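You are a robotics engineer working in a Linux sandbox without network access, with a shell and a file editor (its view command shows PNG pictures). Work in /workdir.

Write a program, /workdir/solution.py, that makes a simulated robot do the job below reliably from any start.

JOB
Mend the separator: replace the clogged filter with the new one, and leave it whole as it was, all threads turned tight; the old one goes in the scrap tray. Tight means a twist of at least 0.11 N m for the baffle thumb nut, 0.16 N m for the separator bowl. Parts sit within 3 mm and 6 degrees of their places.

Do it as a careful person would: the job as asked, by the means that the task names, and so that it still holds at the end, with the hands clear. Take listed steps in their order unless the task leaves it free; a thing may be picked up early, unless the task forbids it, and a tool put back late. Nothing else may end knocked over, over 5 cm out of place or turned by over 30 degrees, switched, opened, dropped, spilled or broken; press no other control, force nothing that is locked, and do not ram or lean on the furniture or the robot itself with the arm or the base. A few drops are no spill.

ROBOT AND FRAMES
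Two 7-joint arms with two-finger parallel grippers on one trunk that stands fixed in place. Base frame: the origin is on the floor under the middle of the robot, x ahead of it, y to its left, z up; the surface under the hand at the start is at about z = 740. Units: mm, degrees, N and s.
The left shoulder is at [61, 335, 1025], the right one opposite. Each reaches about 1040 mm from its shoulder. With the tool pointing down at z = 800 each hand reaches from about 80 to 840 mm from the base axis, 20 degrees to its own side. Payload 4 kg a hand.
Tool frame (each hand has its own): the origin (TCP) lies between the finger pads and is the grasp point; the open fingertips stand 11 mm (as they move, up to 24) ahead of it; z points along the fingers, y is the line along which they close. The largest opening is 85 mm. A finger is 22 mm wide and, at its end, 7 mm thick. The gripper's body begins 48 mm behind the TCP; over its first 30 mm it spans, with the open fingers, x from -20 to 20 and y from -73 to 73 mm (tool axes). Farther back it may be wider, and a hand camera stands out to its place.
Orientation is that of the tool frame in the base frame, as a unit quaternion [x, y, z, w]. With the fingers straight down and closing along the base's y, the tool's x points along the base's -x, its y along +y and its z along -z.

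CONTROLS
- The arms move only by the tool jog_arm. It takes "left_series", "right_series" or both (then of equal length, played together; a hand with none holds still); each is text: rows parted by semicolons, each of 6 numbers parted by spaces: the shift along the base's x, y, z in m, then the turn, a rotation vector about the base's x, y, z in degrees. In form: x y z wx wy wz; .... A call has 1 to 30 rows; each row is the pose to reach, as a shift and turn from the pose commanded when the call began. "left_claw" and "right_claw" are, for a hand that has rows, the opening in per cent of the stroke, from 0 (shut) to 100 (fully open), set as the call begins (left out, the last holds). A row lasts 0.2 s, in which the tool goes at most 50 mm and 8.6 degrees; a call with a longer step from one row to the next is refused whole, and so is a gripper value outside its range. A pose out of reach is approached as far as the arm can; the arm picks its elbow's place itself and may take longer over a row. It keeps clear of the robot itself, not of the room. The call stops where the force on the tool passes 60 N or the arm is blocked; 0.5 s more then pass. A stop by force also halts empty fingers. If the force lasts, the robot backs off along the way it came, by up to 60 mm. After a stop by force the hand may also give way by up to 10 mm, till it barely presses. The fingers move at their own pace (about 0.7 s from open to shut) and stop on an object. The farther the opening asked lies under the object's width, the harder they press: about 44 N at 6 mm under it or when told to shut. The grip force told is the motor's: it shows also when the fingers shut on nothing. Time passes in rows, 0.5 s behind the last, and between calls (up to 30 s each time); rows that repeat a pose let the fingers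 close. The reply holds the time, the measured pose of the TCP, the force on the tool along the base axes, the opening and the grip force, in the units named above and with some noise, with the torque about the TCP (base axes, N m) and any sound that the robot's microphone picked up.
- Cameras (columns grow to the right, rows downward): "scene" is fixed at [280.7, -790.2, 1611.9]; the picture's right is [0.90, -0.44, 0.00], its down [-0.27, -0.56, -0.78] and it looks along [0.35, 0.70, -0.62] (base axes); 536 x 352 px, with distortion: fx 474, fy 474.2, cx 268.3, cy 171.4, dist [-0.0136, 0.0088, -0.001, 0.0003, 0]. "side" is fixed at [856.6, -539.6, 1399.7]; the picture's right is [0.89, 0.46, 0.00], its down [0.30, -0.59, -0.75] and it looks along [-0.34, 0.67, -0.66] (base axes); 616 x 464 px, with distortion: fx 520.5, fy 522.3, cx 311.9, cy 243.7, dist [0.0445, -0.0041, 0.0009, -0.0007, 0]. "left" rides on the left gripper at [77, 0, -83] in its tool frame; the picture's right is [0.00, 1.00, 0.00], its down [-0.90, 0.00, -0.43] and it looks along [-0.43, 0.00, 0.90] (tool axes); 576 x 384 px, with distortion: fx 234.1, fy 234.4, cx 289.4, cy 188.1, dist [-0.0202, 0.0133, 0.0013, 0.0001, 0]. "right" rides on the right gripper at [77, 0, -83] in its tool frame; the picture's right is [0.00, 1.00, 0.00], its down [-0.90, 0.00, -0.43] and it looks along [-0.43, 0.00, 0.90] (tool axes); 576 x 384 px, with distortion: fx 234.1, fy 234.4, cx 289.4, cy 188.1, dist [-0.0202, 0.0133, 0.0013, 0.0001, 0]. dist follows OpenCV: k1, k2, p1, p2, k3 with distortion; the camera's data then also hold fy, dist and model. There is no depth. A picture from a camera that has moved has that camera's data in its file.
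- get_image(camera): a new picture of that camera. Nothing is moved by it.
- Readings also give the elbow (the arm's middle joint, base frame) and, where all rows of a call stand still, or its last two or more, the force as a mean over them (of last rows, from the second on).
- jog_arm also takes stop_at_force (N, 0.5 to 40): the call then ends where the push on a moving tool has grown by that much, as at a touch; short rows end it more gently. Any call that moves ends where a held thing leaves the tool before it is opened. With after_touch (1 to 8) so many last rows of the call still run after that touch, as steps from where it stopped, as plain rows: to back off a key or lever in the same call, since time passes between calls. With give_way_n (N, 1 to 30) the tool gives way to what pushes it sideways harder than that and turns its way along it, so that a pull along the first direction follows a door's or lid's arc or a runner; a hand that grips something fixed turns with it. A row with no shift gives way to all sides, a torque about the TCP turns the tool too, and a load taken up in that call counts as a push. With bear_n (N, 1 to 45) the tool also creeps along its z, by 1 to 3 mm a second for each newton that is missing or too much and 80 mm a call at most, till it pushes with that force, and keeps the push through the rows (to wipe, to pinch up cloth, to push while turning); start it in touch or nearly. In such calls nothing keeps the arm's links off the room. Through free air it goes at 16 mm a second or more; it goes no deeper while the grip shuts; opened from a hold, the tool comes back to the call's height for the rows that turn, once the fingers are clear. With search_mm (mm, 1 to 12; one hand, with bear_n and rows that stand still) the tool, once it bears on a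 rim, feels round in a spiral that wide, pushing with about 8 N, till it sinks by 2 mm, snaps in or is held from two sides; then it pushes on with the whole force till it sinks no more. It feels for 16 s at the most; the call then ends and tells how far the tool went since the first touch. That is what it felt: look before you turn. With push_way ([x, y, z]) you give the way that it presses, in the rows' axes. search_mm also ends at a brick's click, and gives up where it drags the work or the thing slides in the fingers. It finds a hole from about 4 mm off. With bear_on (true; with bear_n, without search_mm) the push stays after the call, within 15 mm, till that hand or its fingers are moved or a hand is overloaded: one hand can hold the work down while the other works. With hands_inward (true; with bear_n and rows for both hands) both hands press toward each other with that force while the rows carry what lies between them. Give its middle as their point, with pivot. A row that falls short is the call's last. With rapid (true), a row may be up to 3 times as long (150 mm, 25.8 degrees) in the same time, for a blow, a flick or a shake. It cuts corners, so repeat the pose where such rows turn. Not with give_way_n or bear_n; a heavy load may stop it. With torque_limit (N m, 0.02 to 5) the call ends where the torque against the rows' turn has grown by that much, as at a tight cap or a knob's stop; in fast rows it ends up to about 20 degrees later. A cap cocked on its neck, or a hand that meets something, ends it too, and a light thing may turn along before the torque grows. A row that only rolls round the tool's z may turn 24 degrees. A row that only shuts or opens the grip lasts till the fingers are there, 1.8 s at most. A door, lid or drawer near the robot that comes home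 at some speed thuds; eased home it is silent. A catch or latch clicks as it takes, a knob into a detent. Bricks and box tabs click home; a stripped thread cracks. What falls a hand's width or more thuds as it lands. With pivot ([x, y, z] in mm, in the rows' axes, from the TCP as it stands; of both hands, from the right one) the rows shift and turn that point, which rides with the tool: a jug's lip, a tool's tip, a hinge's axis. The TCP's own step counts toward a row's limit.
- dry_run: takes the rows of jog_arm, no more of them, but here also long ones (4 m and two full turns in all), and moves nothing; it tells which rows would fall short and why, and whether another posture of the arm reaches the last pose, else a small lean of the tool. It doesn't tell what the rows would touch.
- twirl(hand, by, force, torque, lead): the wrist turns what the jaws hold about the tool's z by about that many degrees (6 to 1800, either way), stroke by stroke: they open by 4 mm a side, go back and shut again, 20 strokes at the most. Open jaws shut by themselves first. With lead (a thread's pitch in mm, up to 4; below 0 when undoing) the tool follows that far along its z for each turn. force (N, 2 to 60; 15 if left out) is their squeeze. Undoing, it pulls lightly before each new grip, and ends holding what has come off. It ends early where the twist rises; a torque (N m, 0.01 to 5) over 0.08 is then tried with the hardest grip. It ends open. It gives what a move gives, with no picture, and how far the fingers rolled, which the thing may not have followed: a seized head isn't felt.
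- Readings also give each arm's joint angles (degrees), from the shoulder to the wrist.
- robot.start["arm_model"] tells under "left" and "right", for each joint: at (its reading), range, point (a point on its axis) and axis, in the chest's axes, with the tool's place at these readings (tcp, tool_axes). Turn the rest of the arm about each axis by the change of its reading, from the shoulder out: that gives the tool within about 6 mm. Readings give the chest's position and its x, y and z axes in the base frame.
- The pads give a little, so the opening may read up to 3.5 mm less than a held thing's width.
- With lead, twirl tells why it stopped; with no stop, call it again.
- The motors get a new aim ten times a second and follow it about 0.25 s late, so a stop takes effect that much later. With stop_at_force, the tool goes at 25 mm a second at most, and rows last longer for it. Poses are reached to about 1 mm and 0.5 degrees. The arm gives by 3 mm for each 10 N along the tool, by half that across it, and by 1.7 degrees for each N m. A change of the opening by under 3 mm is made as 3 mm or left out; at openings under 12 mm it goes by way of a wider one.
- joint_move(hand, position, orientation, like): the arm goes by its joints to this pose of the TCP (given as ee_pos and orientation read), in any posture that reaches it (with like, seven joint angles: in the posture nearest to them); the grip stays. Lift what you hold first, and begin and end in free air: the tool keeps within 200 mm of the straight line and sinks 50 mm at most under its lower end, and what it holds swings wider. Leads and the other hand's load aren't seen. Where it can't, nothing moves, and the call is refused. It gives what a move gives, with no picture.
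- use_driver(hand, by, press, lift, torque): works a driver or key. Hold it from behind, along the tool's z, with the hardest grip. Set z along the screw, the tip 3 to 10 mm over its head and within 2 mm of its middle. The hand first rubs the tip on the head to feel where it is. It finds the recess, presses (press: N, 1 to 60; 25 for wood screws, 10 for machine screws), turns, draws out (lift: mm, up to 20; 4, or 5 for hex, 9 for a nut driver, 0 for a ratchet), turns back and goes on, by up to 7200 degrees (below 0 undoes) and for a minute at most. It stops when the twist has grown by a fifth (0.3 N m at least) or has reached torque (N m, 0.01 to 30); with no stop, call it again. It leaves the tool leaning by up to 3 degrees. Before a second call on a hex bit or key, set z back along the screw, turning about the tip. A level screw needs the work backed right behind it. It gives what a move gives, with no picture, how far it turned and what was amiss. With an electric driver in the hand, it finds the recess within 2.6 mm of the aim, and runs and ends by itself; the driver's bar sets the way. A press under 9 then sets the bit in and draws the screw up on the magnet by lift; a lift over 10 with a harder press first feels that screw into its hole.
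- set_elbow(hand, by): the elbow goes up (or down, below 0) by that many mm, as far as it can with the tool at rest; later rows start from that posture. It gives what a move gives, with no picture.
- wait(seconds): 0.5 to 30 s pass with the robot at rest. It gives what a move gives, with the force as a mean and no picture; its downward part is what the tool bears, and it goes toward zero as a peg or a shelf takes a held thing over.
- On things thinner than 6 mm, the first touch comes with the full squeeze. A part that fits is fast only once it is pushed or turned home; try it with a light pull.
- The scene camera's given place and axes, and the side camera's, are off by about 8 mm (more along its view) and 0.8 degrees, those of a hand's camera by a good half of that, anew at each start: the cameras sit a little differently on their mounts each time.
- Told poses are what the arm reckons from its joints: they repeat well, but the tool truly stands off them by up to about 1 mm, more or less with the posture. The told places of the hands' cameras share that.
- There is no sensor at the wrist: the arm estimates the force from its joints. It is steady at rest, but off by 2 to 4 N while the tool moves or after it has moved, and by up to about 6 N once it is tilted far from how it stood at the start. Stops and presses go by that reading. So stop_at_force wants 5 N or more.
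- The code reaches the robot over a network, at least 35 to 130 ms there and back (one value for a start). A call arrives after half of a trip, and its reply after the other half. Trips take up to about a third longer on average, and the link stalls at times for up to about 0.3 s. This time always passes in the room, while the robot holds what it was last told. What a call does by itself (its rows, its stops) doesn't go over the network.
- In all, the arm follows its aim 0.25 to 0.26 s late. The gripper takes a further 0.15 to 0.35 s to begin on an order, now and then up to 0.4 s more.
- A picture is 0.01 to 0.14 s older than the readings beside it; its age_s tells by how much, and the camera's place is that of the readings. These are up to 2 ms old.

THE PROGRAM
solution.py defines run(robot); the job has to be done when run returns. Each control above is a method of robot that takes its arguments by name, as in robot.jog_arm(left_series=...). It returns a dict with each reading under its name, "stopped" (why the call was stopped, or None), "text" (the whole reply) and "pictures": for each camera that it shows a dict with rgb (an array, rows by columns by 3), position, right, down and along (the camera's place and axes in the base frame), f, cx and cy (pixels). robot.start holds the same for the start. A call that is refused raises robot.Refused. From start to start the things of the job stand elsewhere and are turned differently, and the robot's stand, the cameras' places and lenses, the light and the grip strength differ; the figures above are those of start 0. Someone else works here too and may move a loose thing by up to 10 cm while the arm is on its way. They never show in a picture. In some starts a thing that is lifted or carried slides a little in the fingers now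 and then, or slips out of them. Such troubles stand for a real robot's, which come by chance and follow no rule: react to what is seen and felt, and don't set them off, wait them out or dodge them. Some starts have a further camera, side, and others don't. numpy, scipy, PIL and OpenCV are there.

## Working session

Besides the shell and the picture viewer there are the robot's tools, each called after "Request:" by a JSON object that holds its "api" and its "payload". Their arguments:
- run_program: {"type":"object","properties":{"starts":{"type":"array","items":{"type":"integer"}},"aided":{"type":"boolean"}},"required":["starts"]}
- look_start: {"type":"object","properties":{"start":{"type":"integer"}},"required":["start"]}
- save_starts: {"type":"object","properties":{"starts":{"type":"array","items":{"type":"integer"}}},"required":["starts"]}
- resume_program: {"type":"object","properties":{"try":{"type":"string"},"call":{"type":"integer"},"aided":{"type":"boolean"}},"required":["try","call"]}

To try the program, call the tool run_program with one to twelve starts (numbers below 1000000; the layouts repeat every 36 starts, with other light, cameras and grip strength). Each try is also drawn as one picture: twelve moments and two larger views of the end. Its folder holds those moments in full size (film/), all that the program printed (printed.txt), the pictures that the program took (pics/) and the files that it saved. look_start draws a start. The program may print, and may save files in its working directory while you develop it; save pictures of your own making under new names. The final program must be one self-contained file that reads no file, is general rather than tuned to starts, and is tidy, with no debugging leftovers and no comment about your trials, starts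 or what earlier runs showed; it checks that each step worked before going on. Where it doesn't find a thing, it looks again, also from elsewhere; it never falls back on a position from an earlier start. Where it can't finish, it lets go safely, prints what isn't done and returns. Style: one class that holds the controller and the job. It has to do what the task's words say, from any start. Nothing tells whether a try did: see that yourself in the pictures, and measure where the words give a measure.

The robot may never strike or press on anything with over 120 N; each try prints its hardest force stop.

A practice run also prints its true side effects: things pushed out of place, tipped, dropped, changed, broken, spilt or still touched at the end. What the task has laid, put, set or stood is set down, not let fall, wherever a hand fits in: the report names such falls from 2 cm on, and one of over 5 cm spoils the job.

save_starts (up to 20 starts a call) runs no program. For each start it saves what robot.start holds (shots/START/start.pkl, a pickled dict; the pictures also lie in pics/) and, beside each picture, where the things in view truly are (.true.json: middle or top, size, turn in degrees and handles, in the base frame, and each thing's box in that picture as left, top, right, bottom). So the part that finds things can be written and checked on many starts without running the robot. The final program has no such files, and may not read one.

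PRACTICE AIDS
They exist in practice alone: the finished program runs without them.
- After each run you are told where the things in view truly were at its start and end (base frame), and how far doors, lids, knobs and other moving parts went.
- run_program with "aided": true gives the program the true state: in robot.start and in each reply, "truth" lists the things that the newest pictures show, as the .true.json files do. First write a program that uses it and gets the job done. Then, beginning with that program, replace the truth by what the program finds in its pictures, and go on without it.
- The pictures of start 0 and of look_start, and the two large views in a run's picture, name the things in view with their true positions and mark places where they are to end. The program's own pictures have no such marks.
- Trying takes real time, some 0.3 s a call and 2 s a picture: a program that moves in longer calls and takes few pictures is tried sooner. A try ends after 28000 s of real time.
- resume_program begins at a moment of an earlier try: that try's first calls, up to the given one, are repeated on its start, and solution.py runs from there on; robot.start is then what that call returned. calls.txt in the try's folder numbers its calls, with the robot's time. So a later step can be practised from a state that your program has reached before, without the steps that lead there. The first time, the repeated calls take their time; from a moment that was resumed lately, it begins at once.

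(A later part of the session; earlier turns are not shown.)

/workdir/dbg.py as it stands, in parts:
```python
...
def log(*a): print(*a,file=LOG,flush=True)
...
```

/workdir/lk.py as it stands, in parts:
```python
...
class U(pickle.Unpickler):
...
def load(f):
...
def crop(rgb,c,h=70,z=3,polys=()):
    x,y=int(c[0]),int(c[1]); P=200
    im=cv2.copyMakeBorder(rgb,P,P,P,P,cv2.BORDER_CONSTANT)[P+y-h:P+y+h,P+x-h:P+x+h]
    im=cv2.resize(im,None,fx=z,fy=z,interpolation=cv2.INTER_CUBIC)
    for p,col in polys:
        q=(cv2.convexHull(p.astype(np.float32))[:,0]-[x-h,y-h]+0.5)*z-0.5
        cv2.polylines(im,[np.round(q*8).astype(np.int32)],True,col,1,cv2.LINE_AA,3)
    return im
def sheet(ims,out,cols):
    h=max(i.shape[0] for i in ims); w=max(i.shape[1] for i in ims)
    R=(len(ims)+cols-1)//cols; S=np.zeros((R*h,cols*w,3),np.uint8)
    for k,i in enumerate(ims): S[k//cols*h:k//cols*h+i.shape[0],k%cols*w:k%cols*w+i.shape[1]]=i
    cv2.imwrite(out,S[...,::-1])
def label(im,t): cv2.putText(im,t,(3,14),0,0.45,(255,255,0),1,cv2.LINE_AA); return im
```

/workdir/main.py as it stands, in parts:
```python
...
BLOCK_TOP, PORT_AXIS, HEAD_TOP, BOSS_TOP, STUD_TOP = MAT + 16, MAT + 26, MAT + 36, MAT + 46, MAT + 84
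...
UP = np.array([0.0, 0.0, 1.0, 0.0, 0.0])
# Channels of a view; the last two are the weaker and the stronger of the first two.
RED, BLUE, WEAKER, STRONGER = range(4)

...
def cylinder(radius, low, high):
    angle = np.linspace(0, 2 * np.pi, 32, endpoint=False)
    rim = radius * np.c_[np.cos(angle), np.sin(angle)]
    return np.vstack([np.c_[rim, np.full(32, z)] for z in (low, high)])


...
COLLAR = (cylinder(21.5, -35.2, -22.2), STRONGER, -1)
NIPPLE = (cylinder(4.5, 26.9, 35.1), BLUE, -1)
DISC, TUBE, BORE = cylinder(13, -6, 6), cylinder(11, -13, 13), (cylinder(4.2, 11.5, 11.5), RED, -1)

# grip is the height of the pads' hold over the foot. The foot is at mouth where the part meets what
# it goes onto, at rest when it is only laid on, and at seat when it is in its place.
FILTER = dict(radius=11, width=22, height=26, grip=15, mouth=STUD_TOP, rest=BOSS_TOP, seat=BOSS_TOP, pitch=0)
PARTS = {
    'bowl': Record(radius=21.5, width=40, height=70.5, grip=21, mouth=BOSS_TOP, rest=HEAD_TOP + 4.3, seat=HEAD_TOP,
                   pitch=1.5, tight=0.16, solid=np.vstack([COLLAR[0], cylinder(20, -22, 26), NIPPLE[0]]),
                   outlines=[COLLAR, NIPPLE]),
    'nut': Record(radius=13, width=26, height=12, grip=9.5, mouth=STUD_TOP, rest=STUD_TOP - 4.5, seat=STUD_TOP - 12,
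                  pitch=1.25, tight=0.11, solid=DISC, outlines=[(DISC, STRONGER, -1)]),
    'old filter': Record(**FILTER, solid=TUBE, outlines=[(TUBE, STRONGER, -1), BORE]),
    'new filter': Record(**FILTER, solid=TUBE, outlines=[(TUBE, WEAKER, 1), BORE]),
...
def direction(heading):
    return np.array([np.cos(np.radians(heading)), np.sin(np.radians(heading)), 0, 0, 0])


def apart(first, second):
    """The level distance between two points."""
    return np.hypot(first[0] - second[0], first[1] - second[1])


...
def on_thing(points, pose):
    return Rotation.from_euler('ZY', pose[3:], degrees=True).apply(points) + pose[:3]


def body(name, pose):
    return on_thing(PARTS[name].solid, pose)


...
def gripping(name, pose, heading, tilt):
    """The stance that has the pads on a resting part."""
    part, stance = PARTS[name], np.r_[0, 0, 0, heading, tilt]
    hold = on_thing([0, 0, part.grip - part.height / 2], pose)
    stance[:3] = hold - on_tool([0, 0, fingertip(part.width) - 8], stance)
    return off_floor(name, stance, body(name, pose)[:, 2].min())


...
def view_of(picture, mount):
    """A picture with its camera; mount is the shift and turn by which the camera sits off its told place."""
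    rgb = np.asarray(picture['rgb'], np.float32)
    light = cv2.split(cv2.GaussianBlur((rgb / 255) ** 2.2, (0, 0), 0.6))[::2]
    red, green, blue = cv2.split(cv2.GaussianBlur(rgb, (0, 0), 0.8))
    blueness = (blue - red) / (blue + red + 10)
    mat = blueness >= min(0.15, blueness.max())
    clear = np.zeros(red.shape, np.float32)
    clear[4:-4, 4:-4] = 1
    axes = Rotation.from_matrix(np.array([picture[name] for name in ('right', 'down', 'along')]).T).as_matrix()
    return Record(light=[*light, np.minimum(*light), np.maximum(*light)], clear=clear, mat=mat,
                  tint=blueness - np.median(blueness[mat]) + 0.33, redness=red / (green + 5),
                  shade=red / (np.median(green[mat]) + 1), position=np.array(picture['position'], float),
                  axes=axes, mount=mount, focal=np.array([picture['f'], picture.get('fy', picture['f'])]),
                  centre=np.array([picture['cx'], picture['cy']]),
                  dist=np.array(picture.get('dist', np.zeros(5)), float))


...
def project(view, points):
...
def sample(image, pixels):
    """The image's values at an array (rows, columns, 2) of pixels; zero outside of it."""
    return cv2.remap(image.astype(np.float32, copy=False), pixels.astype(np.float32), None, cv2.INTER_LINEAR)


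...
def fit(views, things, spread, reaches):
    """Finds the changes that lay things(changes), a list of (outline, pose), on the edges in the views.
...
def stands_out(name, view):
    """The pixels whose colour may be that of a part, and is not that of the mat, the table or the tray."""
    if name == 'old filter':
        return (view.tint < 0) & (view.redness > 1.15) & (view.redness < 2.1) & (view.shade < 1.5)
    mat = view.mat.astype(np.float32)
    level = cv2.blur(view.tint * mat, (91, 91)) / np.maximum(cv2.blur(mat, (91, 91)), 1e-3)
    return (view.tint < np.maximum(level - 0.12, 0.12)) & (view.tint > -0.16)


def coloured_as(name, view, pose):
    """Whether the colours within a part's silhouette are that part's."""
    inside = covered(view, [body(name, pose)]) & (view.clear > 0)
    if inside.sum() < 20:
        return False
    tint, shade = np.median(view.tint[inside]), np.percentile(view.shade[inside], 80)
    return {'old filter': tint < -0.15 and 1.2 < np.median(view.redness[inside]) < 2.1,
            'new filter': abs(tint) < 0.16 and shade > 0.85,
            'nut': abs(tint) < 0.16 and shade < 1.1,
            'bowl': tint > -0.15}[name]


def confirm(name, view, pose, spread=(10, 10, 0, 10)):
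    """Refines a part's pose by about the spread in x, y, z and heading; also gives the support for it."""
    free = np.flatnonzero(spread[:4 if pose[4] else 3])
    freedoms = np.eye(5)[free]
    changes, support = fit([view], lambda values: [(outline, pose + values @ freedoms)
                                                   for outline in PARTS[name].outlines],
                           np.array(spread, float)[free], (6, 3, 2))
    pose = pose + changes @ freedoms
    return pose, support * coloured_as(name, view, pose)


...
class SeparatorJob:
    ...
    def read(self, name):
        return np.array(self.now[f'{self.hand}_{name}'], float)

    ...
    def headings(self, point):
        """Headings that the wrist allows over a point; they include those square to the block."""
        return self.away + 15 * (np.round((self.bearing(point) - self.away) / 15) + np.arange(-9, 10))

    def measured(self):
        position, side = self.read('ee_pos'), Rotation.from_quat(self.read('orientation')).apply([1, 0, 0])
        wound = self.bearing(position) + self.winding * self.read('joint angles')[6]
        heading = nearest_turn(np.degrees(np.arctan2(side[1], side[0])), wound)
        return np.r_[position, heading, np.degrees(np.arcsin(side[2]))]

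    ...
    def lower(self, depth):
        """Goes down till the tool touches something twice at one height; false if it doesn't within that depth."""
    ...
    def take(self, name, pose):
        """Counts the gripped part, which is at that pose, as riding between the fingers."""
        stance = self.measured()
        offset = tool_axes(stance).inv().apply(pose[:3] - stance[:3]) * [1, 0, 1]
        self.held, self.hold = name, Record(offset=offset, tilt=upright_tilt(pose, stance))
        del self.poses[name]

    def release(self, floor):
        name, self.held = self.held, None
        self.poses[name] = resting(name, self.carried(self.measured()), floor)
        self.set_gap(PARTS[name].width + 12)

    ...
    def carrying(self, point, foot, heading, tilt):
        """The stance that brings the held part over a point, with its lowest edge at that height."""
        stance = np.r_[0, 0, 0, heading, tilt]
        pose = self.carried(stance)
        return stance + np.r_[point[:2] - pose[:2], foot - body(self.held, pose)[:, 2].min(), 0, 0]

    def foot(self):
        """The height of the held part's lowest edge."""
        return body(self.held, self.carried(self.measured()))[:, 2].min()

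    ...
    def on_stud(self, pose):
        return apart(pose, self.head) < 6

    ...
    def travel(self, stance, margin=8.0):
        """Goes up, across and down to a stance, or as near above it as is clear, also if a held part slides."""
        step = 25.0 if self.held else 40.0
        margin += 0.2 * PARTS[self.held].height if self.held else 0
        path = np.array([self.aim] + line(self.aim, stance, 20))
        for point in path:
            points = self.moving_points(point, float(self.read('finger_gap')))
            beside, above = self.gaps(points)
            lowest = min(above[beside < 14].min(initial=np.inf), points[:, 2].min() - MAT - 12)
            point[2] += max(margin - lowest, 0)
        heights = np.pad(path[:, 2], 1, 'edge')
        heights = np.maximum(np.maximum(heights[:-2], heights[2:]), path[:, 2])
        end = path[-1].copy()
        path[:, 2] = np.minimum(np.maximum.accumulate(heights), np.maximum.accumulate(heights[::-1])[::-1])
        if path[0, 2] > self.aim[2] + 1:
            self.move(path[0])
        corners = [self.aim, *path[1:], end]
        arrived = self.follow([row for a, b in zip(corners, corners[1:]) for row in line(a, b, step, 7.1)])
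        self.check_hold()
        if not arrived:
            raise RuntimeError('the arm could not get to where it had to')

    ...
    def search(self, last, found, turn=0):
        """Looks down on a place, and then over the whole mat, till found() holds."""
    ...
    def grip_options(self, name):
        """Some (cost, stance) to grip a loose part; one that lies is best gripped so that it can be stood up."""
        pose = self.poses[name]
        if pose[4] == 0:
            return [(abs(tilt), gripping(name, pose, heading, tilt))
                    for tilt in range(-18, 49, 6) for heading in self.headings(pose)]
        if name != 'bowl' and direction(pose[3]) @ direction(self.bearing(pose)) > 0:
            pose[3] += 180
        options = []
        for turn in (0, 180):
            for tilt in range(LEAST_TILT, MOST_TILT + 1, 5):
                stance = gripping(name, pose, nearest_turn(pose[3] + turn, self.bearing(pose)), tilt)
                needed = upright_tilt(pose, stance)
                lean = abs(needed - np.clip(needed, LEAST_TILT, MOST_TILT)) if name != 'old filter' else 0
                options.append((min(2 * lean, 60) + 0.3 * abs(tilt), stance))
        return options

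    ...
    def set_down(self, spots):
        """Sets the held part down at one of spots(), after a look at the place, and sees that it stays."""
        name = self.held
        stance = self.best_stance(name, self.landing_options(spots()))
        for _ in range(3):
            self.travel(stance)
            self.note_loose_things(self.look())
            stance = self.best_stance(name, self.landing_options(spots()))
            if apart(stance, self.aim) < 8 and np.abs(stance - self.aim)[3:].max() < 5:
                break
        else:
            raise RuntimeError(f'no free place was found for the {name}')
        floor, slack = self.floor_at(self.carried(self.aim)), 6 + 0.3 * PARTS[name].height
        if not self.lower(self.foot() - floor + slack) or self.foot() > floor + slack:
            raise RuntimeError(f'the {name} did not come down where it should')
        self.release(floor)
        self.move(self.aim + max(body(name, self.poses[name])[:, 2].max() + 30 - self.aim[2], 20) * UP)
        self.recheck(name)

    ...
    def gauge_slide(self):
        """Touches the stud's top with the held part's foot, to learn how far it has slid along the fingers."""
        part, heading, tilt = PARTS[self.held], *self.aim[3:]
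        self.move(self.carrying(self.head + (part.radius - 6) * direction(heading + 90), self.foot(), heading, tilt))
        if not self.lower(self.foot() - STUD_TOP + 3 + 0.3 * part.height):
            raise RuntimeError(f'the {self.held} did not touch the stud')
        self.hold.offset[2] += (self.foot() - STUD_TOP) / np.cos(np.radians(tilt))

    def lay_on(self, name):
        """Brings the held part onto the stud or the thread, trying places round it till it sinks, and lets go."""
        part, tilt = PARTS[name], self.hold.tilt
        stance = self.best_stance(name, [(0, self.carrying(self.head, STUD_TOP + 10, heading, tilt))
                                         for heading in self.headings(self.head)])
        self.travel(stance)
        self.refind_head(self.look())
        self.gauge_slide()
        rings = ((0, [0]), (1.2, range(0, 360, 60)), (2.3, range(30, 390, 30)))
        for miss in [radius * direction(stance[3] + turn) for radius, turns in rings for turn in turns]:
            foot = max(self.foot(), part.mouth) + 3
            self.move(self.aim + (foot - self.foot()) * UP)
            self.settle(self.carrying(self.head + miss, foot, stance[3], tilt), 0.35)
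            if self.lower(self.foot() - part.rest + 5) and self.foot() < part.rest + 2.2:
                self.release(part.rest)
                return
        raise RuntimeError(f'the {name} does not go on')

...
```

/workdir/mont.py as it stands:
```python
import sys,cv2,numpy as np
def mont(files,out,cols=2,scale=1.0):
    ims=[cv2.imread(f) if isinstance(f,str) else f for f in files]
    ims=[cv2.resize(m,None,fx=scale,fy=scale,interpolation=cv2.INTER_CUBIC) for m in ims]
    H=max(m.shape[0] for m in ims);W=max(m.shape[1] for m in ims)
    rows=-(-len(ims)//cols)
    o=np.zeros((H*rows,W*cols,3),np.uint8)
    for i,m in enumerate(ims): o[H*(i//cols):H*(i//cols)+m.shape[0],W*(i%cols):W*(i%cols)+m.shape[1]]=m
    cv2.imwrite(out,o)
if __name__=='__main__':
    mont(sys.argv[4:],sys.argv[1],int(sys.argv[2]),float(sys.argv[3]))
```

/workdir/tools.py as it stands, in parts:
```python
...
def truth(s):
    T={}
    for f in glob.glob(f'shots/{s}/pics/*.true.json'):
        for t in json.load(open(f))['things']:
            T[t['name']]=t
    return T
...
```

```bash
cd /workdir && cat lk.py; cat t12.py; ls runs/020_start19 | head -80
```

```text
import pickle, glob, sys, numpy as np, cv2, importlib
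import main
from main import *
from mont import mont
np.set_printoptions(precision=2, suppress=True, linewidth=220)
TN={'bowl':'separator bowl','nut':'baffle thumb nut','old filter':'clogged filter','new filter':'new filter'}
class U(pickle.Unpickler):
    def find_class(s,m,n):
        try: return super().find_class(m,n)
        except Exception: return getattr(main,n)
def load(f):
    d=U(open(f,'rb')).load()
    pic=d['pic']; pic['rgb']=cv2.imdecode(pic['rgb'],cv2.IMREAD_COLOR)
    job=SeparatorJob.__new__(SeparatorJob); job.__dict__.update(d['state'])
    if not hasattr(job,'mat_edges'): job.mat_edges=np.array([job.mat_edge-300,job.mat_edge])
    class R:
        def get_image(s,camera): return {'pictures':{camera:pic}}
        def wait(s,seconds): return job.now
    job.robot=R(); job.check_hold=lambda:None
    view=SeparatorJob.look(job)
    return Record(job=job,view=view,pic=pic,truth={k:d['truth'].get(n) for k,n in TN.items()},alltruth=d['truth'],stack=d['stack'],f=f)
def crop(rgb,c,h=70,z=3,polys=()):
    x,y=int(c[0]),int(c[1]); P=200
    im=cv2.copyMakeBorder(rgb,P,P,P,P,cv2.BORDER_CONSTANT)[P+y-h:P+y+h,P+x-h:P+x+h]
    im=cv2.resize(im,None,fx=z,fy=z,interpolation=cv2.INTER_CUBIC)
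    for p,col in polys:
        q=(cv2.convexHull(p.astype(np.float32))[:,0]-[x-h,y-h]+0.5)*z-0.5
        cv2.polylines(im,[np.round(q*8).astype(np.int32)],True,col,1,cv2.LINE_AA,3)
    return im
def sheet(ims,out,cols):
    h=max(i.shape[0] for i in ims); w=max(i.shape[1] for i in ims)
    R=(len(ims)+cols-1)//cols; S=np.zeros((R*h,cols*w,3),np.uint8)
    for k,i in enumerate(ims): S[k//cols*h:k//cols*h+i.shape[0],k%cols*w:k%cols*w+i.shape[1]]=i
    cv2.imwrite(out,S[...,::-1])
def label(im,t): cv2.putText(im,t,(3,14),0,0.45,(255,255,0),1,cv2.LINE_AA); return im
from lk import *
# t12.py run name looks... : show confirm of truth pose
ims=[]
for a in sys.argv[1:]:
    r,n,lo,hi=a.split(':'); n=n.replace('_',' ')
    for f in sorted(glob.glob(f'runs/{r}/look*.pkl')):
        if not int(lo)<=int(f[-7:-4])<=int(hi): continue
        d=load(f); j=d.job; v=d.view
        if not d.truth[n]: continue
        P=j.poses.get(n, np.r_[d.truth[n]['centre'],0,0])
        if apart(P,j.head)<6: j.refind_head(v); P=np.r_[j.head[:2],P[2],0,0]; p,s=confirm(n,v,P,(0,0,5))
        else: p,s=confirm(n,v,P)
        ins=covered(v,[body(n,p)])&(v.clear>0)
        if ins.sum()<20: continue
        print(f[5:-4],d.stack[-2:],P,p,d.truth[n]['centre'],d.truth[n]['tilt'],round(s,2),'tint %.2f red %.2f shade %.2f'%(np.median(v.tint[ins]),np.median(v.redness[ins]),np.percentile(v.shade[ins],80)))
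        ims.append(label(crop(d.pic['rgb'],project(v,p[None,:3])[0],80,1.9,[(project(v,on_thing(o[0],p)),(255,0,0)) for o in PARTS[n].outlines]),f[7:-4]))
sheet(ims[:12],'pics/fit.png',4)
calls.txt
film
film.png
log.txt
look005.pkl
look008.pkl
look011.pkl
look027.pkl
look030.pkl
look033.pkl
look036.pkl
look041.pkl
look081.pkl
look087.pkl
look094.pkl
look099.pkl
look167.pkl
look173.pkl
look179.pkl
look184.pkl
look196.pkl
look201.pkl
look207.pkl
look212.pkl
look216.pkl
look222.pkl
look227.pkl
look262.pkl
look267.pkl
look273.pkl
look278.pkl
look294.pkl
look363.pkl
look367.pkl
look373.pkl
look378.pkl
look595.pkl
look601.pkl
look608.pkl
look612.pkl
look618.pkl
look623.pkl
look630.pkl
look637.pkl
look641.pkl
look644.pkl
look648.pkl
look654.pkl
look659.pkl
look682.pkl
look731.pkl
pics
printed.txt
solution.py
```

```bash
cd /workdir && cat > holds.py <<'E'
import re,glob,sys
for f in sorted(glob.glob(f'runs/{sys.argv[1]}_*/log.txt')):
    prev=None; out=''; pz=None
    for l in open(f):
        if l.startswith(('< take ','< take[')): prev='new'
        p=re.search(r'#(\d+) (\w+\S*) t=(\S+) p=\[(.*?)\]',l)
        m=re.search(r'#(\d+).*gap=(\S+).*HOLD (\w+) \[(.*?)\] tilt (\S+?)[\'"]',l)
        if m:
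            o=[float(x) for x in m.group(4).split()]
            if prev=='new': prev=(m.group(3),[0,0,0],float(m.group(5)))
            if prev is not None and max(abs(a-b) for a,b in zip(o,prev[1]))>2.5:
                out+=f'\n   #{m.group(1)} {p.group(2)} {m.group(3)} {prev[1]} -> {o} tilt {prev[2]}->{m.group(5)} gap {m.group(2)} from {pz} to {p.group(4)}'
                prev=None
            if prev is None: prev=(m.group(3),o,float(m.group(5)))
        if p: pz=p.group(4)
    if out: print(f,out)
E
for r in 013 014 015 016 017 018 019 020; do python3 holds.py $r 2>&1 | cut -c1-200 | head -30; done
```

```text
runs/017_start4/log.txt 
   #500 jog_arm[1] bow [0, 0, 0] -> [-2.8, -0.0, 0.0] tilt 0.0->0 gap 39.9/26.2 from 612.9, -99.2, 830.3 to 613.1, -99.0, 833.4
runs/017_start7/log.txt 
   #161 jog_arm[2] new [0, 0, 0] -> [2.6, 1.4, -0.2] tilt 0.0->0 gap 21.2/28.3 from 674.9, -13.8, 778.7 to 675.3, -13.6, 800.5
   #365 jog_arm[1] bow [0, 0, 0] -> [-2.8, 0.9, -0.4] tilt 0.0->0 gap 40.0/27.9 from 584.6, -121.0, 784.1 to 584.1, -121.1, 796.4
runs/018_start0/log.txt 
   #95 jog_arm[6] new [0, 0, 0] -> [-11.1, 9.8, 22.4] tilt 0.0->0 gap 12.4/0.1 from 541.9, -72.4, 810.7 to 590.7, 8.2, 801.6
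   #169 jog_arm[9] new [0, 0, 0] -> [-12.3, 30.3, 51.7] tilt 0.0->0 gap 11.5/0.1 from 553.7, -170.5, 871.6 to 568.1, -61.6, 830.8
runs/018_start13/log.txt 
   #319 jog_arm[9] bow [0, 0, 0] -> [-20.0, 25.8, 53.2] tilt 0.0->0 gap 30.4/0.0 from 537.6, -121.2, 806.6 to 595.8, 14.6, 836.7
runs/018_start14/log.txt 
   #101 jog_arm[6] new [0, 0, 0] -> [0.0, 0.9, -2.6] tilt 0.0->0 gap 21.2/29.6 from 548.8, -54.1, 817.4 to 512.4, 37.6, 828.1
   #223 jog_arm[7] bow [0, 0, 0] -> [0.1, 1.2, 17.9] tilt 0.0->1 gap 38.8/33.9 from 583.2, -121.6, 802.6 to 488.4, -110.0, 836.6
   #320 jog_arm[13] bow [0, 0, 0] -> [-0.1, 1.1, 9.3] tilt 0.0->1 gap 38.8/33.7 from 583.2, -122.1, 802.7 to 490.2, 75.4, 855.9
runs/018_start9/log.txt 
   #261 jog_arm[7] bow [0, 0, 0] -> [-4.2, 26.2, 50.0] tilt 0.0->32 gap 30.4/0.0 from 575.7, -30.2, 842.7 to 589.1, 63.1, 840.6
   #289 jog_arm[5] new [0, 0, 0] -> [0.2, -0.6, -3.4] tilt 0.0->0 gap 21.1/36.6 from 561.4, -56.8, 843.6 to 591.3, -117.6, 872.8
   #305 jog_arm[6] new [0.2, -0.6, -3.4] -> [-0.3, -1.0, -6.5] tilt 0.0->1 gap 21.1/36.5 from 548.6, -159.2, 825.6 to 636.1, -156.1, 796.7
runs/020_start19/log.txt 
   #375 jog_arm[2] bow [0, 0, 0] -> [-1.8, -0.7, 33.5] tilt 0.0->0 gap 38.7/28.7 from 635.4, -118.5, 784.2 to 635.7, -118.8, 818.5
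   #376 jog_arm[12] bow [-1.8, -0.7, 33.5] -> [-12.0, -0.6, 30.9] tilt 0.0->37 gap 38.7/27.7 from 635.7, -118.8, 818.5 to 663.8, -1.4, 891.7
   #383 jog_arm[1] bow [-12.0, -0.6, 30.9] -> [-12.6, -0.2, 16.2] tilt 37.0->37 gap 38.7/28.2 from 656.3, 14.8, 883.3 to 657.8, 14.1, 886.2
   #388 jog_arm[1] bow [-12.6, -0.2, 16.2] -> [-14.3, 0.1, 13.5] tilt 37.0->45 gap 38.7/27.4 from 666.8, -0.2, 886.7 to 667.0, 0.1, 886.6
runs/020_start2/log.txt 
   #161 jog_arm[24] nut [0, 0, 0] -> [1.6, 8.0, 29.9] tilt 0.0->0 gap 16.0/0.0 from 713.7, -100.0, 868.7 to 635.8, -99.7, 803.5
   #357 jog_arm[12] bow [0, 0, 0] -> [0.4, 0.1, 17.6] tilt 0.0->1 gap 38.4/24.2 from 680.5, -220.9, 818.8 to 713.3, -100.0, 889.9
   #363 jog_arm[1] bow [0.4, 0.1, 17.6] -> [0.2, -0.1, -0.2] tilt 1.0->1 gap 38.4/24.6 from 709.6, -85.2, 886.0 to 709.5, -85.3, 889.5
runs/020_start30/log.txt 
   #227 jog_arm[16] new [0, 0, 0] -> [0.8, 1.1, -3.2] tilt 0.0->0 gap 21.2/31.2 from 615.9, 56.6, 875.4 to 615.9, 56.9, 860.3
   #229 jog_arm[1] new [0.8, 1.1, -3.2] -> [0.3, 1.0, -0.2] tilt 0.0->0 gap 21.2/31.5 from 616.1, 56.6, 860.3 to 616.3, 56.6, 863.1
```

```bash
cd /workdir && grep -n '!!' runs/020_start19/log.txt | cut -c1-150; python3 t12.py 020_start19:bowl:600:660 2>&1 | cut -c1-220
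```

```text
761:!! 591 RuntimeError('the bowl does not go on')
778:!! 601 RuntimeError('the bowl is not where it was expected')
825:!! 630 RuntimeError('the bowl is not where it was expected')
020_start19/look601 ['set_down', 'recheck'] [ 634.42 -118.93  783.25    0.      0.  ] [ 627.97 -118.03  783.25    0.      0.  ] [637.0, -117.0, 769.0] 92 0.11 tint 0.01 red 0.98 shade 1.45
020_start19/look608 ['locate', 'search'] [ 637. -117.  769.    0.    0.] [ 641.05 -119.37  769.      0.      0.  ] [637.0, -117.0, 769.0] 92 0.06 tint 0.01 red 0.99 shade 1.51
020_start19/look612 ['pick', 'recheck'] [ 636.82 -116.93  769.5    29.78   90.  ] [ 637.15 -116.39  769.5    29.91   90.  ] [637.0, -117.0, 769.0] 92 0.76 tint 0.02 red 0.97 shade 1.38
020_start19/look618 ['pick', 'recheck'] [ 637.15 -116.39  769.5    29.91   90.  ] [ 637.27 -116.46  769.5    29.94   90.  ] [637.0, -117.0, 769.0] 92 0.56 tint 0.06 red 0.94 shade 1.31
020_start19/look630 ['set_down', 'recheck'] [ 624.64 -124.33  783.25    0.      0.  ] [ 624.86 -123.68  783.25    0.      0.  ] [624.0, -124.0, 783.0] 0 0.21 tint 0.01 red 0.99 shade 1.36
020_start19/look637 ['locate', 'search'] [ 624. -124.  783.    0.    0.] [ 623.89 -123.46  783.      0.      0.  ] [624.0, -124.0, 783.0] 0 0.28 tint 0.03 red 0.97 shade 1.36
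020_start19/look641 ['locate', 'search'] [ 624. -124.  783.    0.    0.] [ 624.34 -123.28  783.      0.      0.  ] [624.0, -124.0, 783.0] 0 0.45 tint 0.07 red 0.91 shade 0.96
020_start19/look644 ['locate', 'search'] [ 624. -124.  783.    0.    0.] [ 624.88 -123.32  783.      0.      0.  ] [624.0, -124.0, 783.0] 0 0.64 tint 0.07 red 0.92 shade 1.39
020_start19/look648 ['pick', 'recheck'] [ 624.94 -123.16  783.25    0.      0.  ] [ 624.79 -123.8   783.25    0.      0.  ] [624.0, -124.0, 783.0] 0 0.57 tint 0.06 red 0.92 shade 1.33
020_start19/look654 ['pick', 'recheck'] [ 624.79 -123.8   783.25    0.      0.  ] [ 625.12 -123.77  783.25    0.      0.  ] [624.0, -124.0, 783.0] 0 0.59 tint 0.04 red 0.94 shade 1.26
```

View /workdir/pics/fit.png

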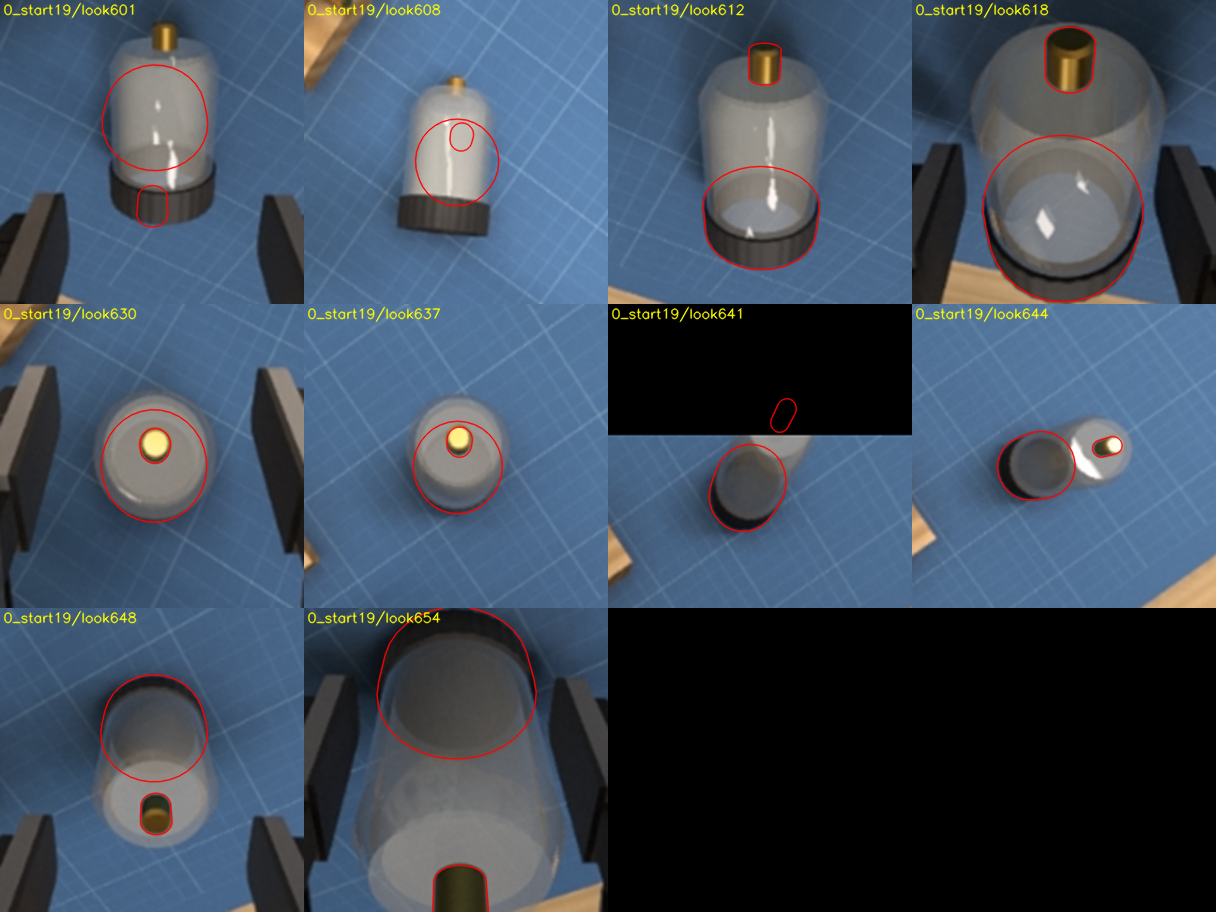

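```bash
cd /workdir && cp main.py dev/main_v3.py && python3 - <<'E'
s=open('main.py').read()
def rep(a,b,n=1):
    global s
    assert s.count(a)==n,(a,s.count(a))
    s=s.replace(a,b)
rep('''# Channels of a view; the last two are the weaker and the stronger of the first two.
RED, BLUE, WEAKER, STRONGER = range(4)''','''# Channels of a view: red, blue, the weaker and the stronger of the two, and red over blue.
RED, BLUE, WEAKER, STRONGER, WARMTH = range(5)''')
rep('''NIPPLE = (cylinder(4.5, 26.9, 35.1), BLUE, -1)
''','''NIPPLE = (cylinder(4.5, 26.9, 35.1), BLUE, -1)
SHELL = np.vstack([COLLAR[0], cylinder(20, -22, 26), NIPPLE[0]])
BOWL_FROM_ABOVE = [(SHELL, WARMTH, 1), (NIPPLE[0], WARMTH, 1)]
''')
rep('''# grip is the height of the pads' hold over the foot. The foot is at mouth where the part meets what
# it goes onto, at rest when it is only laid on, and at seat when it is in its place.
FILTER = dict(radius=11, width=22, height=26, grip=15, mouth=STUD_TOP, rest=BOSS_TOP, seat=BOSS_TOP, pitch=0)
PARTS = {
    'bowl': Record(radius=21.5, width=40, height=70.5, grip=21, mouth=BOSS_TOP, rest=HEAD_TOP + 4.3, seat=HEAD_TOP,
                   pitch=1.5, tight=0.16, solid=np.vstack([COLLAR[0], cylinder(20, -22, 26), NIPPLE[0]]),
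                   outlines=[COLLAR, NIPPLE]),
    'nut': Record(radius=13, width=26, height=12, grip=9.5, mouth=STUD_TOP, rest=STUD_TOP - 4.5, seat=STUD_TOP - 12,
                  pitch=1.25, tight=0.11, solid=DISC, outlines=[(DISC, STRONGER, -1)]),
''','''# grip is the height of the pads' hold over the foot, and slide how far the part can slide and still be held.
# The foot is at mouth where the part meets what it goes onto, at rest when it is only laid on, and at seat
# when it is in its place.
FILTER = dict(radius=11, width=22, height=26, grip=15, slide=11, mouth=STUD_TOP, rest=BOSS_TOP, seat=BOSS_TOP, pitch=0)
PARTS = {
    'bowl': Record(radius=21.5, width=40, height=70.5, grip=21, slide=40, mouth=BOSS_TOP, rest=HEAD_TOP + 4.3,
                   seat=HEAD_TOP, pitch=1.5, tight=0.16, solid=SHELL, outlines=[COLLAR, NIPPLE]),
    'nut': Record(radius=13, width=26, height=12, grip=9.5, slide=5, mouth=STUD_TOP, rest=STUD_TOP - 4.5,
                  seat=STUD_TOP - 12, pitch=1.25, tight=0.11, solid=DISC, outlines=[(DISC, STRONGER, -1)]),
''')
rep('''    return Record(light=[*light, np.minimum(*light), np.maximum(*light)], clear=clear, mat=mat,
                  tint=blueness - np.median(blueness[mat]) + 0.33, redness=red / (green + 5),
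''','''    return Record(light=[*light, np.minimum(*light), np.maximum(*light), (light[0] + 0.003) / (light[1] + 0.003)],
                  clear=clear, mat=mat, tint=blueness - np.median(blueness[mat]) + 0.33, redness=red / (green + 5),
''')
rep("(view.redness > 1.15)","(view.redness > 1.08)")
rep("tint < -0.15 and 1.2 < np.median","tint < -0.15 and 1.08 < np.median")
rep('''    changes, support = fit([view], lambda values: [(outline, pose + values @ freedoms)
                                                   for outline in PARTS[name].outlines],
                           np.array(spread, float)[free], (6, 3, 2))
''','''    collar_hidden = name == 'bowl' and not pose[4] and apart(view.position, pose) < 0.2 * (view.position[2] - pose[2])
    outlines = BOWL_FROM_ABOVE if collar_hidden else PARTS[name].outlines
    changes, support = fit([view], lambda values: [(outline, pose + values @ freedoms) for outline in outlines],
                           np.array(spread, float)[free], (6, 3, 2))
''')
rep("margin += 0.2 * PARTS[self.held].height if self.held else 0","margin += PARTS[self.held].slide if self.held else 0")
rep("6 + 0.3 * PARTS[name].height","6 + PARTS[name].slide")
rep("STUD_TOP + 3 + 0.3 * part.height):","STUD_TOP + 3 + part.grip):")
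rep("self.carrying(self.head, STUD_TOP + 10, heading, tilt)","self.carrying(self.head, part.mouth + 3, heading, tilt)")
rep('''            if self.lower(self.foot() - part.rest + 5) and self.foot() < part.rest + 2.2:
                self.release(part.rest)
                return
''','''            touched = self.lower(self.foot() - part.rest + 5)
            if not touched or self.foot() > part.mouth + 4:
                raise RuntimeError(f'the {name} has shifted in the fingers')
            if self.foot() < part.rest + max(2.2, (part.mouth - part.rest) / 4):
                self.release(part.rest)
                return
''')
open('main.py','w').write(s)
E
cat > t13.py <<'E'
from lk import *
# bowl supports of both outline sets against view steepness
rows=[]
for f in sorted(glob.glob(f'runs/{sys.argv[1]}/look*.pkl')):
    d=U(open(f,'rb')).load(); t=d['truth'].get('separator bowl')
    if not t or t['tilt']>5 or t['centre'][2]>790 or d['state']['held']=='bowl': continue
    d=load(f); v=d.view; P=np.r_[t['centre'][:2],783.25,0,0]
    if sample(v.clear, project(v, body('bowl', P))[None]).mean()<0.8: continue
    st=apart(v.position,P)/(v.position[2]-P[2])
    out=[]
    for o in (PARTS['bowl'].outlines,BOWL_FROM_ABOVE):
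        fr=np.eye(5)[:2]
        c,s=fit([v],lambda x:[(k,P+[2,-2,0,0,0]+x@fr) for k in o],np.array([10.,10]),(6,3,2))
        out+=[s,np.hypot(c[0]+2,c[1]-2)]
    rows.append([st,*out])
rows=np.array(sorted(rows))
for lo,hi in ((0,.1),(.1,.15),(.15,.2),(.2,.25),(.25,.3),(.3,.4),(.4,.6),(.6,.9),(.9,3)):
    r=rows[(rows[:,0]>=lo)&(rows[:,0]<hi)]
    if len(r): print(lo,hi,len(r),'old sup',np.percentile(r[:,1],[0,50]),'err',np.percentile(r[:,2],[50,100]),'new sup',np.percentile(r[:,3],[0,50]),'err',np.percentile(r[:,4],[50,100]))
E
python3 t13.py '0[12][7890]_*'
```

```text
0 0.1 1 old sup [0.13 0.13] err [2.84 2.84] new sup [0.18 0.18] err [2.24 2.24]
0.1 0.15 9 old sup [0.09 0.19] err [2.54 6.44] new sup [0.15 0.46] err [1.17 1.91]
0.15 0.2 13 old sup [0.28 0.37] err [1.11 2.14] new sup [0.27 0.38] err [1.15 2.23]
0.2 0.25 10 old sup [0.31 0.47] err [1.24 2.94] new sup [0.3  0.39] err [0.67 2.19]
0.25 0.3 4 old sup [0.35 0.43] err [1.62 2.26] new sup [0.33 0.44] err [2.38 3.5 ]
0.3 0.4 18 old sup [0.36 0.47] err [0.91 1.79] new sup [0.27 0.44] err [1.19 2.92]
0.4 0.6 83 old sup [0.33 0.56] err [0.85 1.88] new sup [0.17 0.33] err [1.49 4.23]
0.6 0.9 69 old sup [0.25 0.67] err [1.16 3.17] new sup [0.12 0.34] err [2.12 5.87]
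0.9 3 73 old sup [0.48 0.7 ] err [1.01 2.56] new sup [0.22 0.33] err [1.5  4.95]
```

```bash
cd /workdir && cat > t14.py <<'E'
from lk import *
L=[]
for f in sorted(glob.glob(f'runs/0[12][7890]_*/look*.pkl')):
    d=U(open(f,'rb')).load(); t=d['truth'].get('separator bowl')
    if not t or t['tilt']>5 or t['centre'][2]>790 or d['state']['held']=='bowl': continue
    P=np.r_[t['centre'][:2],783.25,0,0]; pos=np.array(d['pic']['position'])
    if apart(pos,P)/(pos[2]-P[2])<0.25: L.append(f)
open('steep.txt','w').write('\n'.join(L)); print(len(L))
ims=[]
for f in L[::4][:8]:
    d=load(f); v=d.view; P=np.r_[d.truth['bowl']['centre'][:2],783.25,0,0]
    w=v.light[0]/(v.light[0]+v.light[1]+0.003)
    c=project(v,P[None,:3])[0]
    polys=[(project(v,on_thing(o[0],P)),(255,0,0)) for o in BOWL_FROM_ABOVE]
    ims.append(label(crop(d.pic['rgb'],c,40,3.5,[]),f[5:-4]))
    ims.append(crop(np.repeat(np.clip(w*400-50,0,255).astype(np.uint8)[...,None],3,2),c,40,3.5,polys))
sheet(ims,'pics/fit.png',4)
E
python3 t14.py
```

```text
34
```

View /workdir/pics/fit.png

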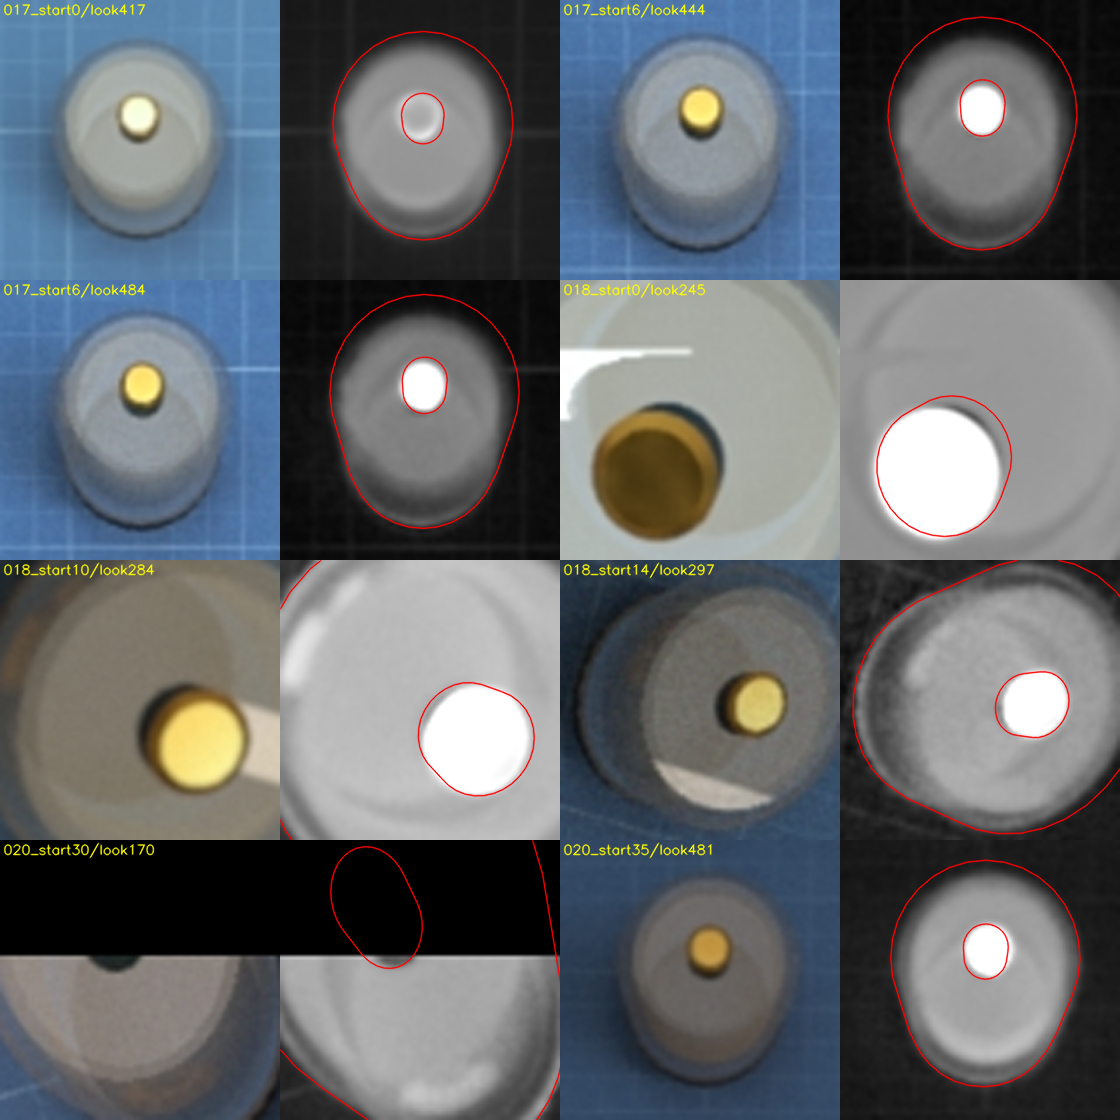

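```bash
cd /workdir && cat > t15.py <<'E'
from lk import *
D=[load(f) for f in open('steep.txt').read().split()]
D=[d for d in D if sample(d.view.clear, project(d.view, body('bowl', np.r_[d.truth['bowl']['centre'][:2],783.25,0,0]))[None]).mean()>0.8]
for d in D: d.view.light[4]=d.view.light[0]/(d.view.light[0]+d.view.light[1]+0.003)
fr=np.eye(5)[:2]
for nm,o in [(f'{r} {lo} {hi}',[(cylinder(r,lo,hi),4,1)]) for r in (17,17.5,18,18.5) for lo,hi in ((24,26),(-22,26),(-35,26),(0,26))]:
    R=[]
    for d in D:
        P=np.r_[d.truth['bowl']['centre'][:2],783.25,0,0]
        c,s=fit([d.view],lambda x:[(k,P+[2,-2,0,0,0]+x@fr) for k in o],np.array([10.,10]),(6,3,2))
        R.append([s,np.hypot(c[0]+2,c[1]-2)])
    R=np.array(R); print(nm,np.percentile(R[:,0],[0,10,50]),np.percentile(R[:,1],[50,90,100]))
E
python3 t15.py
```

```text
17 24 26 [0.25 0.29 0.45] [1.44 1.83 3.06]
17 -22 26 [0.26 0.28 0.49] [1.42 1.97 3.05]
17 -35 26 [0.26 0.28 0.46] [1.53 2.04 3.05]
17 0 26 [0.24 0.28 0.44] [1.54 2.05 3.05]
17.5 24 26 [0.29 0.31 0.47] [1.84 2.27 5.81]
17.5 -22 26 [0.29 0.3  0.4 ] [1.88 2.53 3.29]
17.5 -35 26 [0.29 0.3  0.45] [2.05 3.81 4.12]
17.5 0 26 [0.29 0.31 0.45] [1.72 2.31 4.51]
18 24 26 [0.32 0.37 0.5 ] [1.79 2.71 5.17]
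18 -22 26 [0.33 0.37 0.48] [2.12 4.43 4.8 ]
18 -35 26 [0.33 0.35 0.48] [2.33 3.34 5.26]
18 0 26 [0.33 0.37 0.48] [1.97 2.73 5.28]
18.5 24 26 [0.36 0.4  0.51] [1.75 3.24 4.58]
18.5 -22 26 [0.34 0.39 0.52] [1.99 4.25 5.91]
18.5 -35 26 [0.36 0.39 0.59] [2.19 3.23 4.51]
18.5 0 26 [0.35 0.38 0.53] [1.65 3.86 6.07]
```

```bash
cd /workdir && python3 - <<'E'
s=open('main.py').read()
def rep(a,b,n=1):
    global s
    assert s.count(a)==n,(a,s.count(a))
    s=s.replace(a,b)
rep('''# Channels of a view: red, blue, the weaker and the stronger of the two, and red over blue.
RED, BLUE, WEAKER, STRONGER, WARMTH = range(5)''','''# Channels of a view; the last two are the weaker and the stronger of the first two.
RED, BLUE, WEAKER, STRONGER = range(4)''')
rep('''BOWL_FROM_ABOVE = [(SHELL, WARMTH, 1), (NIPPLE[0], WARMTH, 1)]
''','')
rep('''    return Record(light=[*light, np.minimum(*light), np.maximum(*light), (light[0] + 0.003) / (light[1] + 0.003)],
                  clear=clear, mat=mat, tint=blueness - np.median(blueness[mat]) + 0.33, redness=red / (green + 5),
''','''    return Record(light=[*light, np.minimum(*light), np.maximum(*light)], clear=clear, mat=mat,
                  tint=blueness - np.median(blueness[mat]) + 0.33, redness=red / (green + 5),
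''')
rep('''    collar_hidden = name == 'bowl' and not pose[4] and apart(view.position, pose) < 0.2 * (view.position[2] - pose[2])
    outlines = BOWL_FROM_ABOVE if collar_hidden else PARTS[name].outlines
    changes, support = fit([view], lambda values: [(outline, pose + values @ freedoms) for outline in outlines],
                           np.array(spread, float)[free], (6, 3, 2))
''','''    changes, support = fit([view], lambda values: [(outline, pose + values @ freedoms)
                                                   for outline in PARTS[name].outlines],
                           np.array(spread, float)[free], (6, 3, 2))
''')
rep('''        if pose[4] == 0:
            return [(abs(tilt), gripping(name, pose, heading, tilt))
                    for tilt in range(-18, 49, 6) for heading in self.headings(pose)]
''','''        if pose[4] == 0:
            # From straight above, the bowl's shell would hide its collar from the camera.
            return [(abs(tilt), gripping(name, pose, heading, tilt))
                    for tilt in range(-24, 13 if name == 'bowl' else 49, 6) for heading in self.headings(pose)]
''')
open('main.py','w').write(s)
E
cat > t16.py <<'E'
from lk import *
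import collections
# supports in recheck looks: true place, displaced and absent
R=collections.defaultdict(list); rng=np.random.default_rng(0)
for f in sorted(glob.glob(f'runs/{sys.argv[1]}/look*.pkl')):
    d=U(open(f,'rb')).load()
    if d['stack'][-1]!='recheck': continue
    d=load(f); j=d.job; st=j.measured()
    n=min(j.poses,key=lambda k:apart(j.poses[k],st)+100*j.on_stud(j.poses[k])); P=j.poses[n]
    if not d.truth[n] or apart(P,d.truth[n]['centre'])>5 or (d.truth[n]['tilt']>20)!=(P[4]>0): continue
    p,s=confirm(n,d.view,P); key=(n,d.stack[-2],'low' if st[2]<810 else 'high')
    a=direction(rng.uniform(0,360)); row=[s]
    for r in (10,18,60):
        q,s2=confirm(n,d.view,P+r*a); row.append(s2*(apart(q,P+r*a)<6))
    R[key].append(row)
    if s<0.42: print(f,n,key,round(s,2),st)
for k in sorted(R):
    r=np.array(R[k]); print(k,len(r),'true',np.percentile(r[:,0],[0,10,50]),'false max',r[:,1:].max(0))
E
python3 t16.py '0[12][90]_*'
```

```text
runs/020_start19/look630.pkl bowl ('bowl', 'set_down', 'high') 0.21 [ 619.3  -127.3   848.4    29.16   51.99]
('bowl', 'pick', 'high') 14 true [0.49 0.52 0.55] false max [0.23 0.14 0.09]
('bowl', 'pick', 'low') 14 true [0.48 0.54 0.56] false max [0.24 0.15 0.14]
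('bowl', 'set_down', 'high') 13 true [0.21 0.48 0.54] false max [0.23 0.11 0.07]
('new filter', 'pick', 'high') 6 true [0.84 0.84 0.88] false max [0.23 0.   0.  ]
('new filter', 'pick', 'low') 6 true [0.8  0.8  0.83] false max [0.21 0.   0.  ]
('nut', 'pick', 'high') 6 true [0.8  0.81 0.84] false max [0.2 0.  0. ]
('nut', 'pick', 'low') 6 true [0.55 0.61 0.71] false max [0.19 0.   0.  ]
('nut', 'set_down', 'low') 5 true [0.67 0.69 0.85] false max [0.32 0.   0.  ]
('old filter', 'set_down', 'low') 5 true [0.68 0.7  0.85] false max [0.16 0.2  0.08]
```

```bash
cd /workdir && cat main.py dbg.py > solution.py && python3 -c "import ast;ast.parse(open('solution.py').read())"
```

```text
(no output)
```

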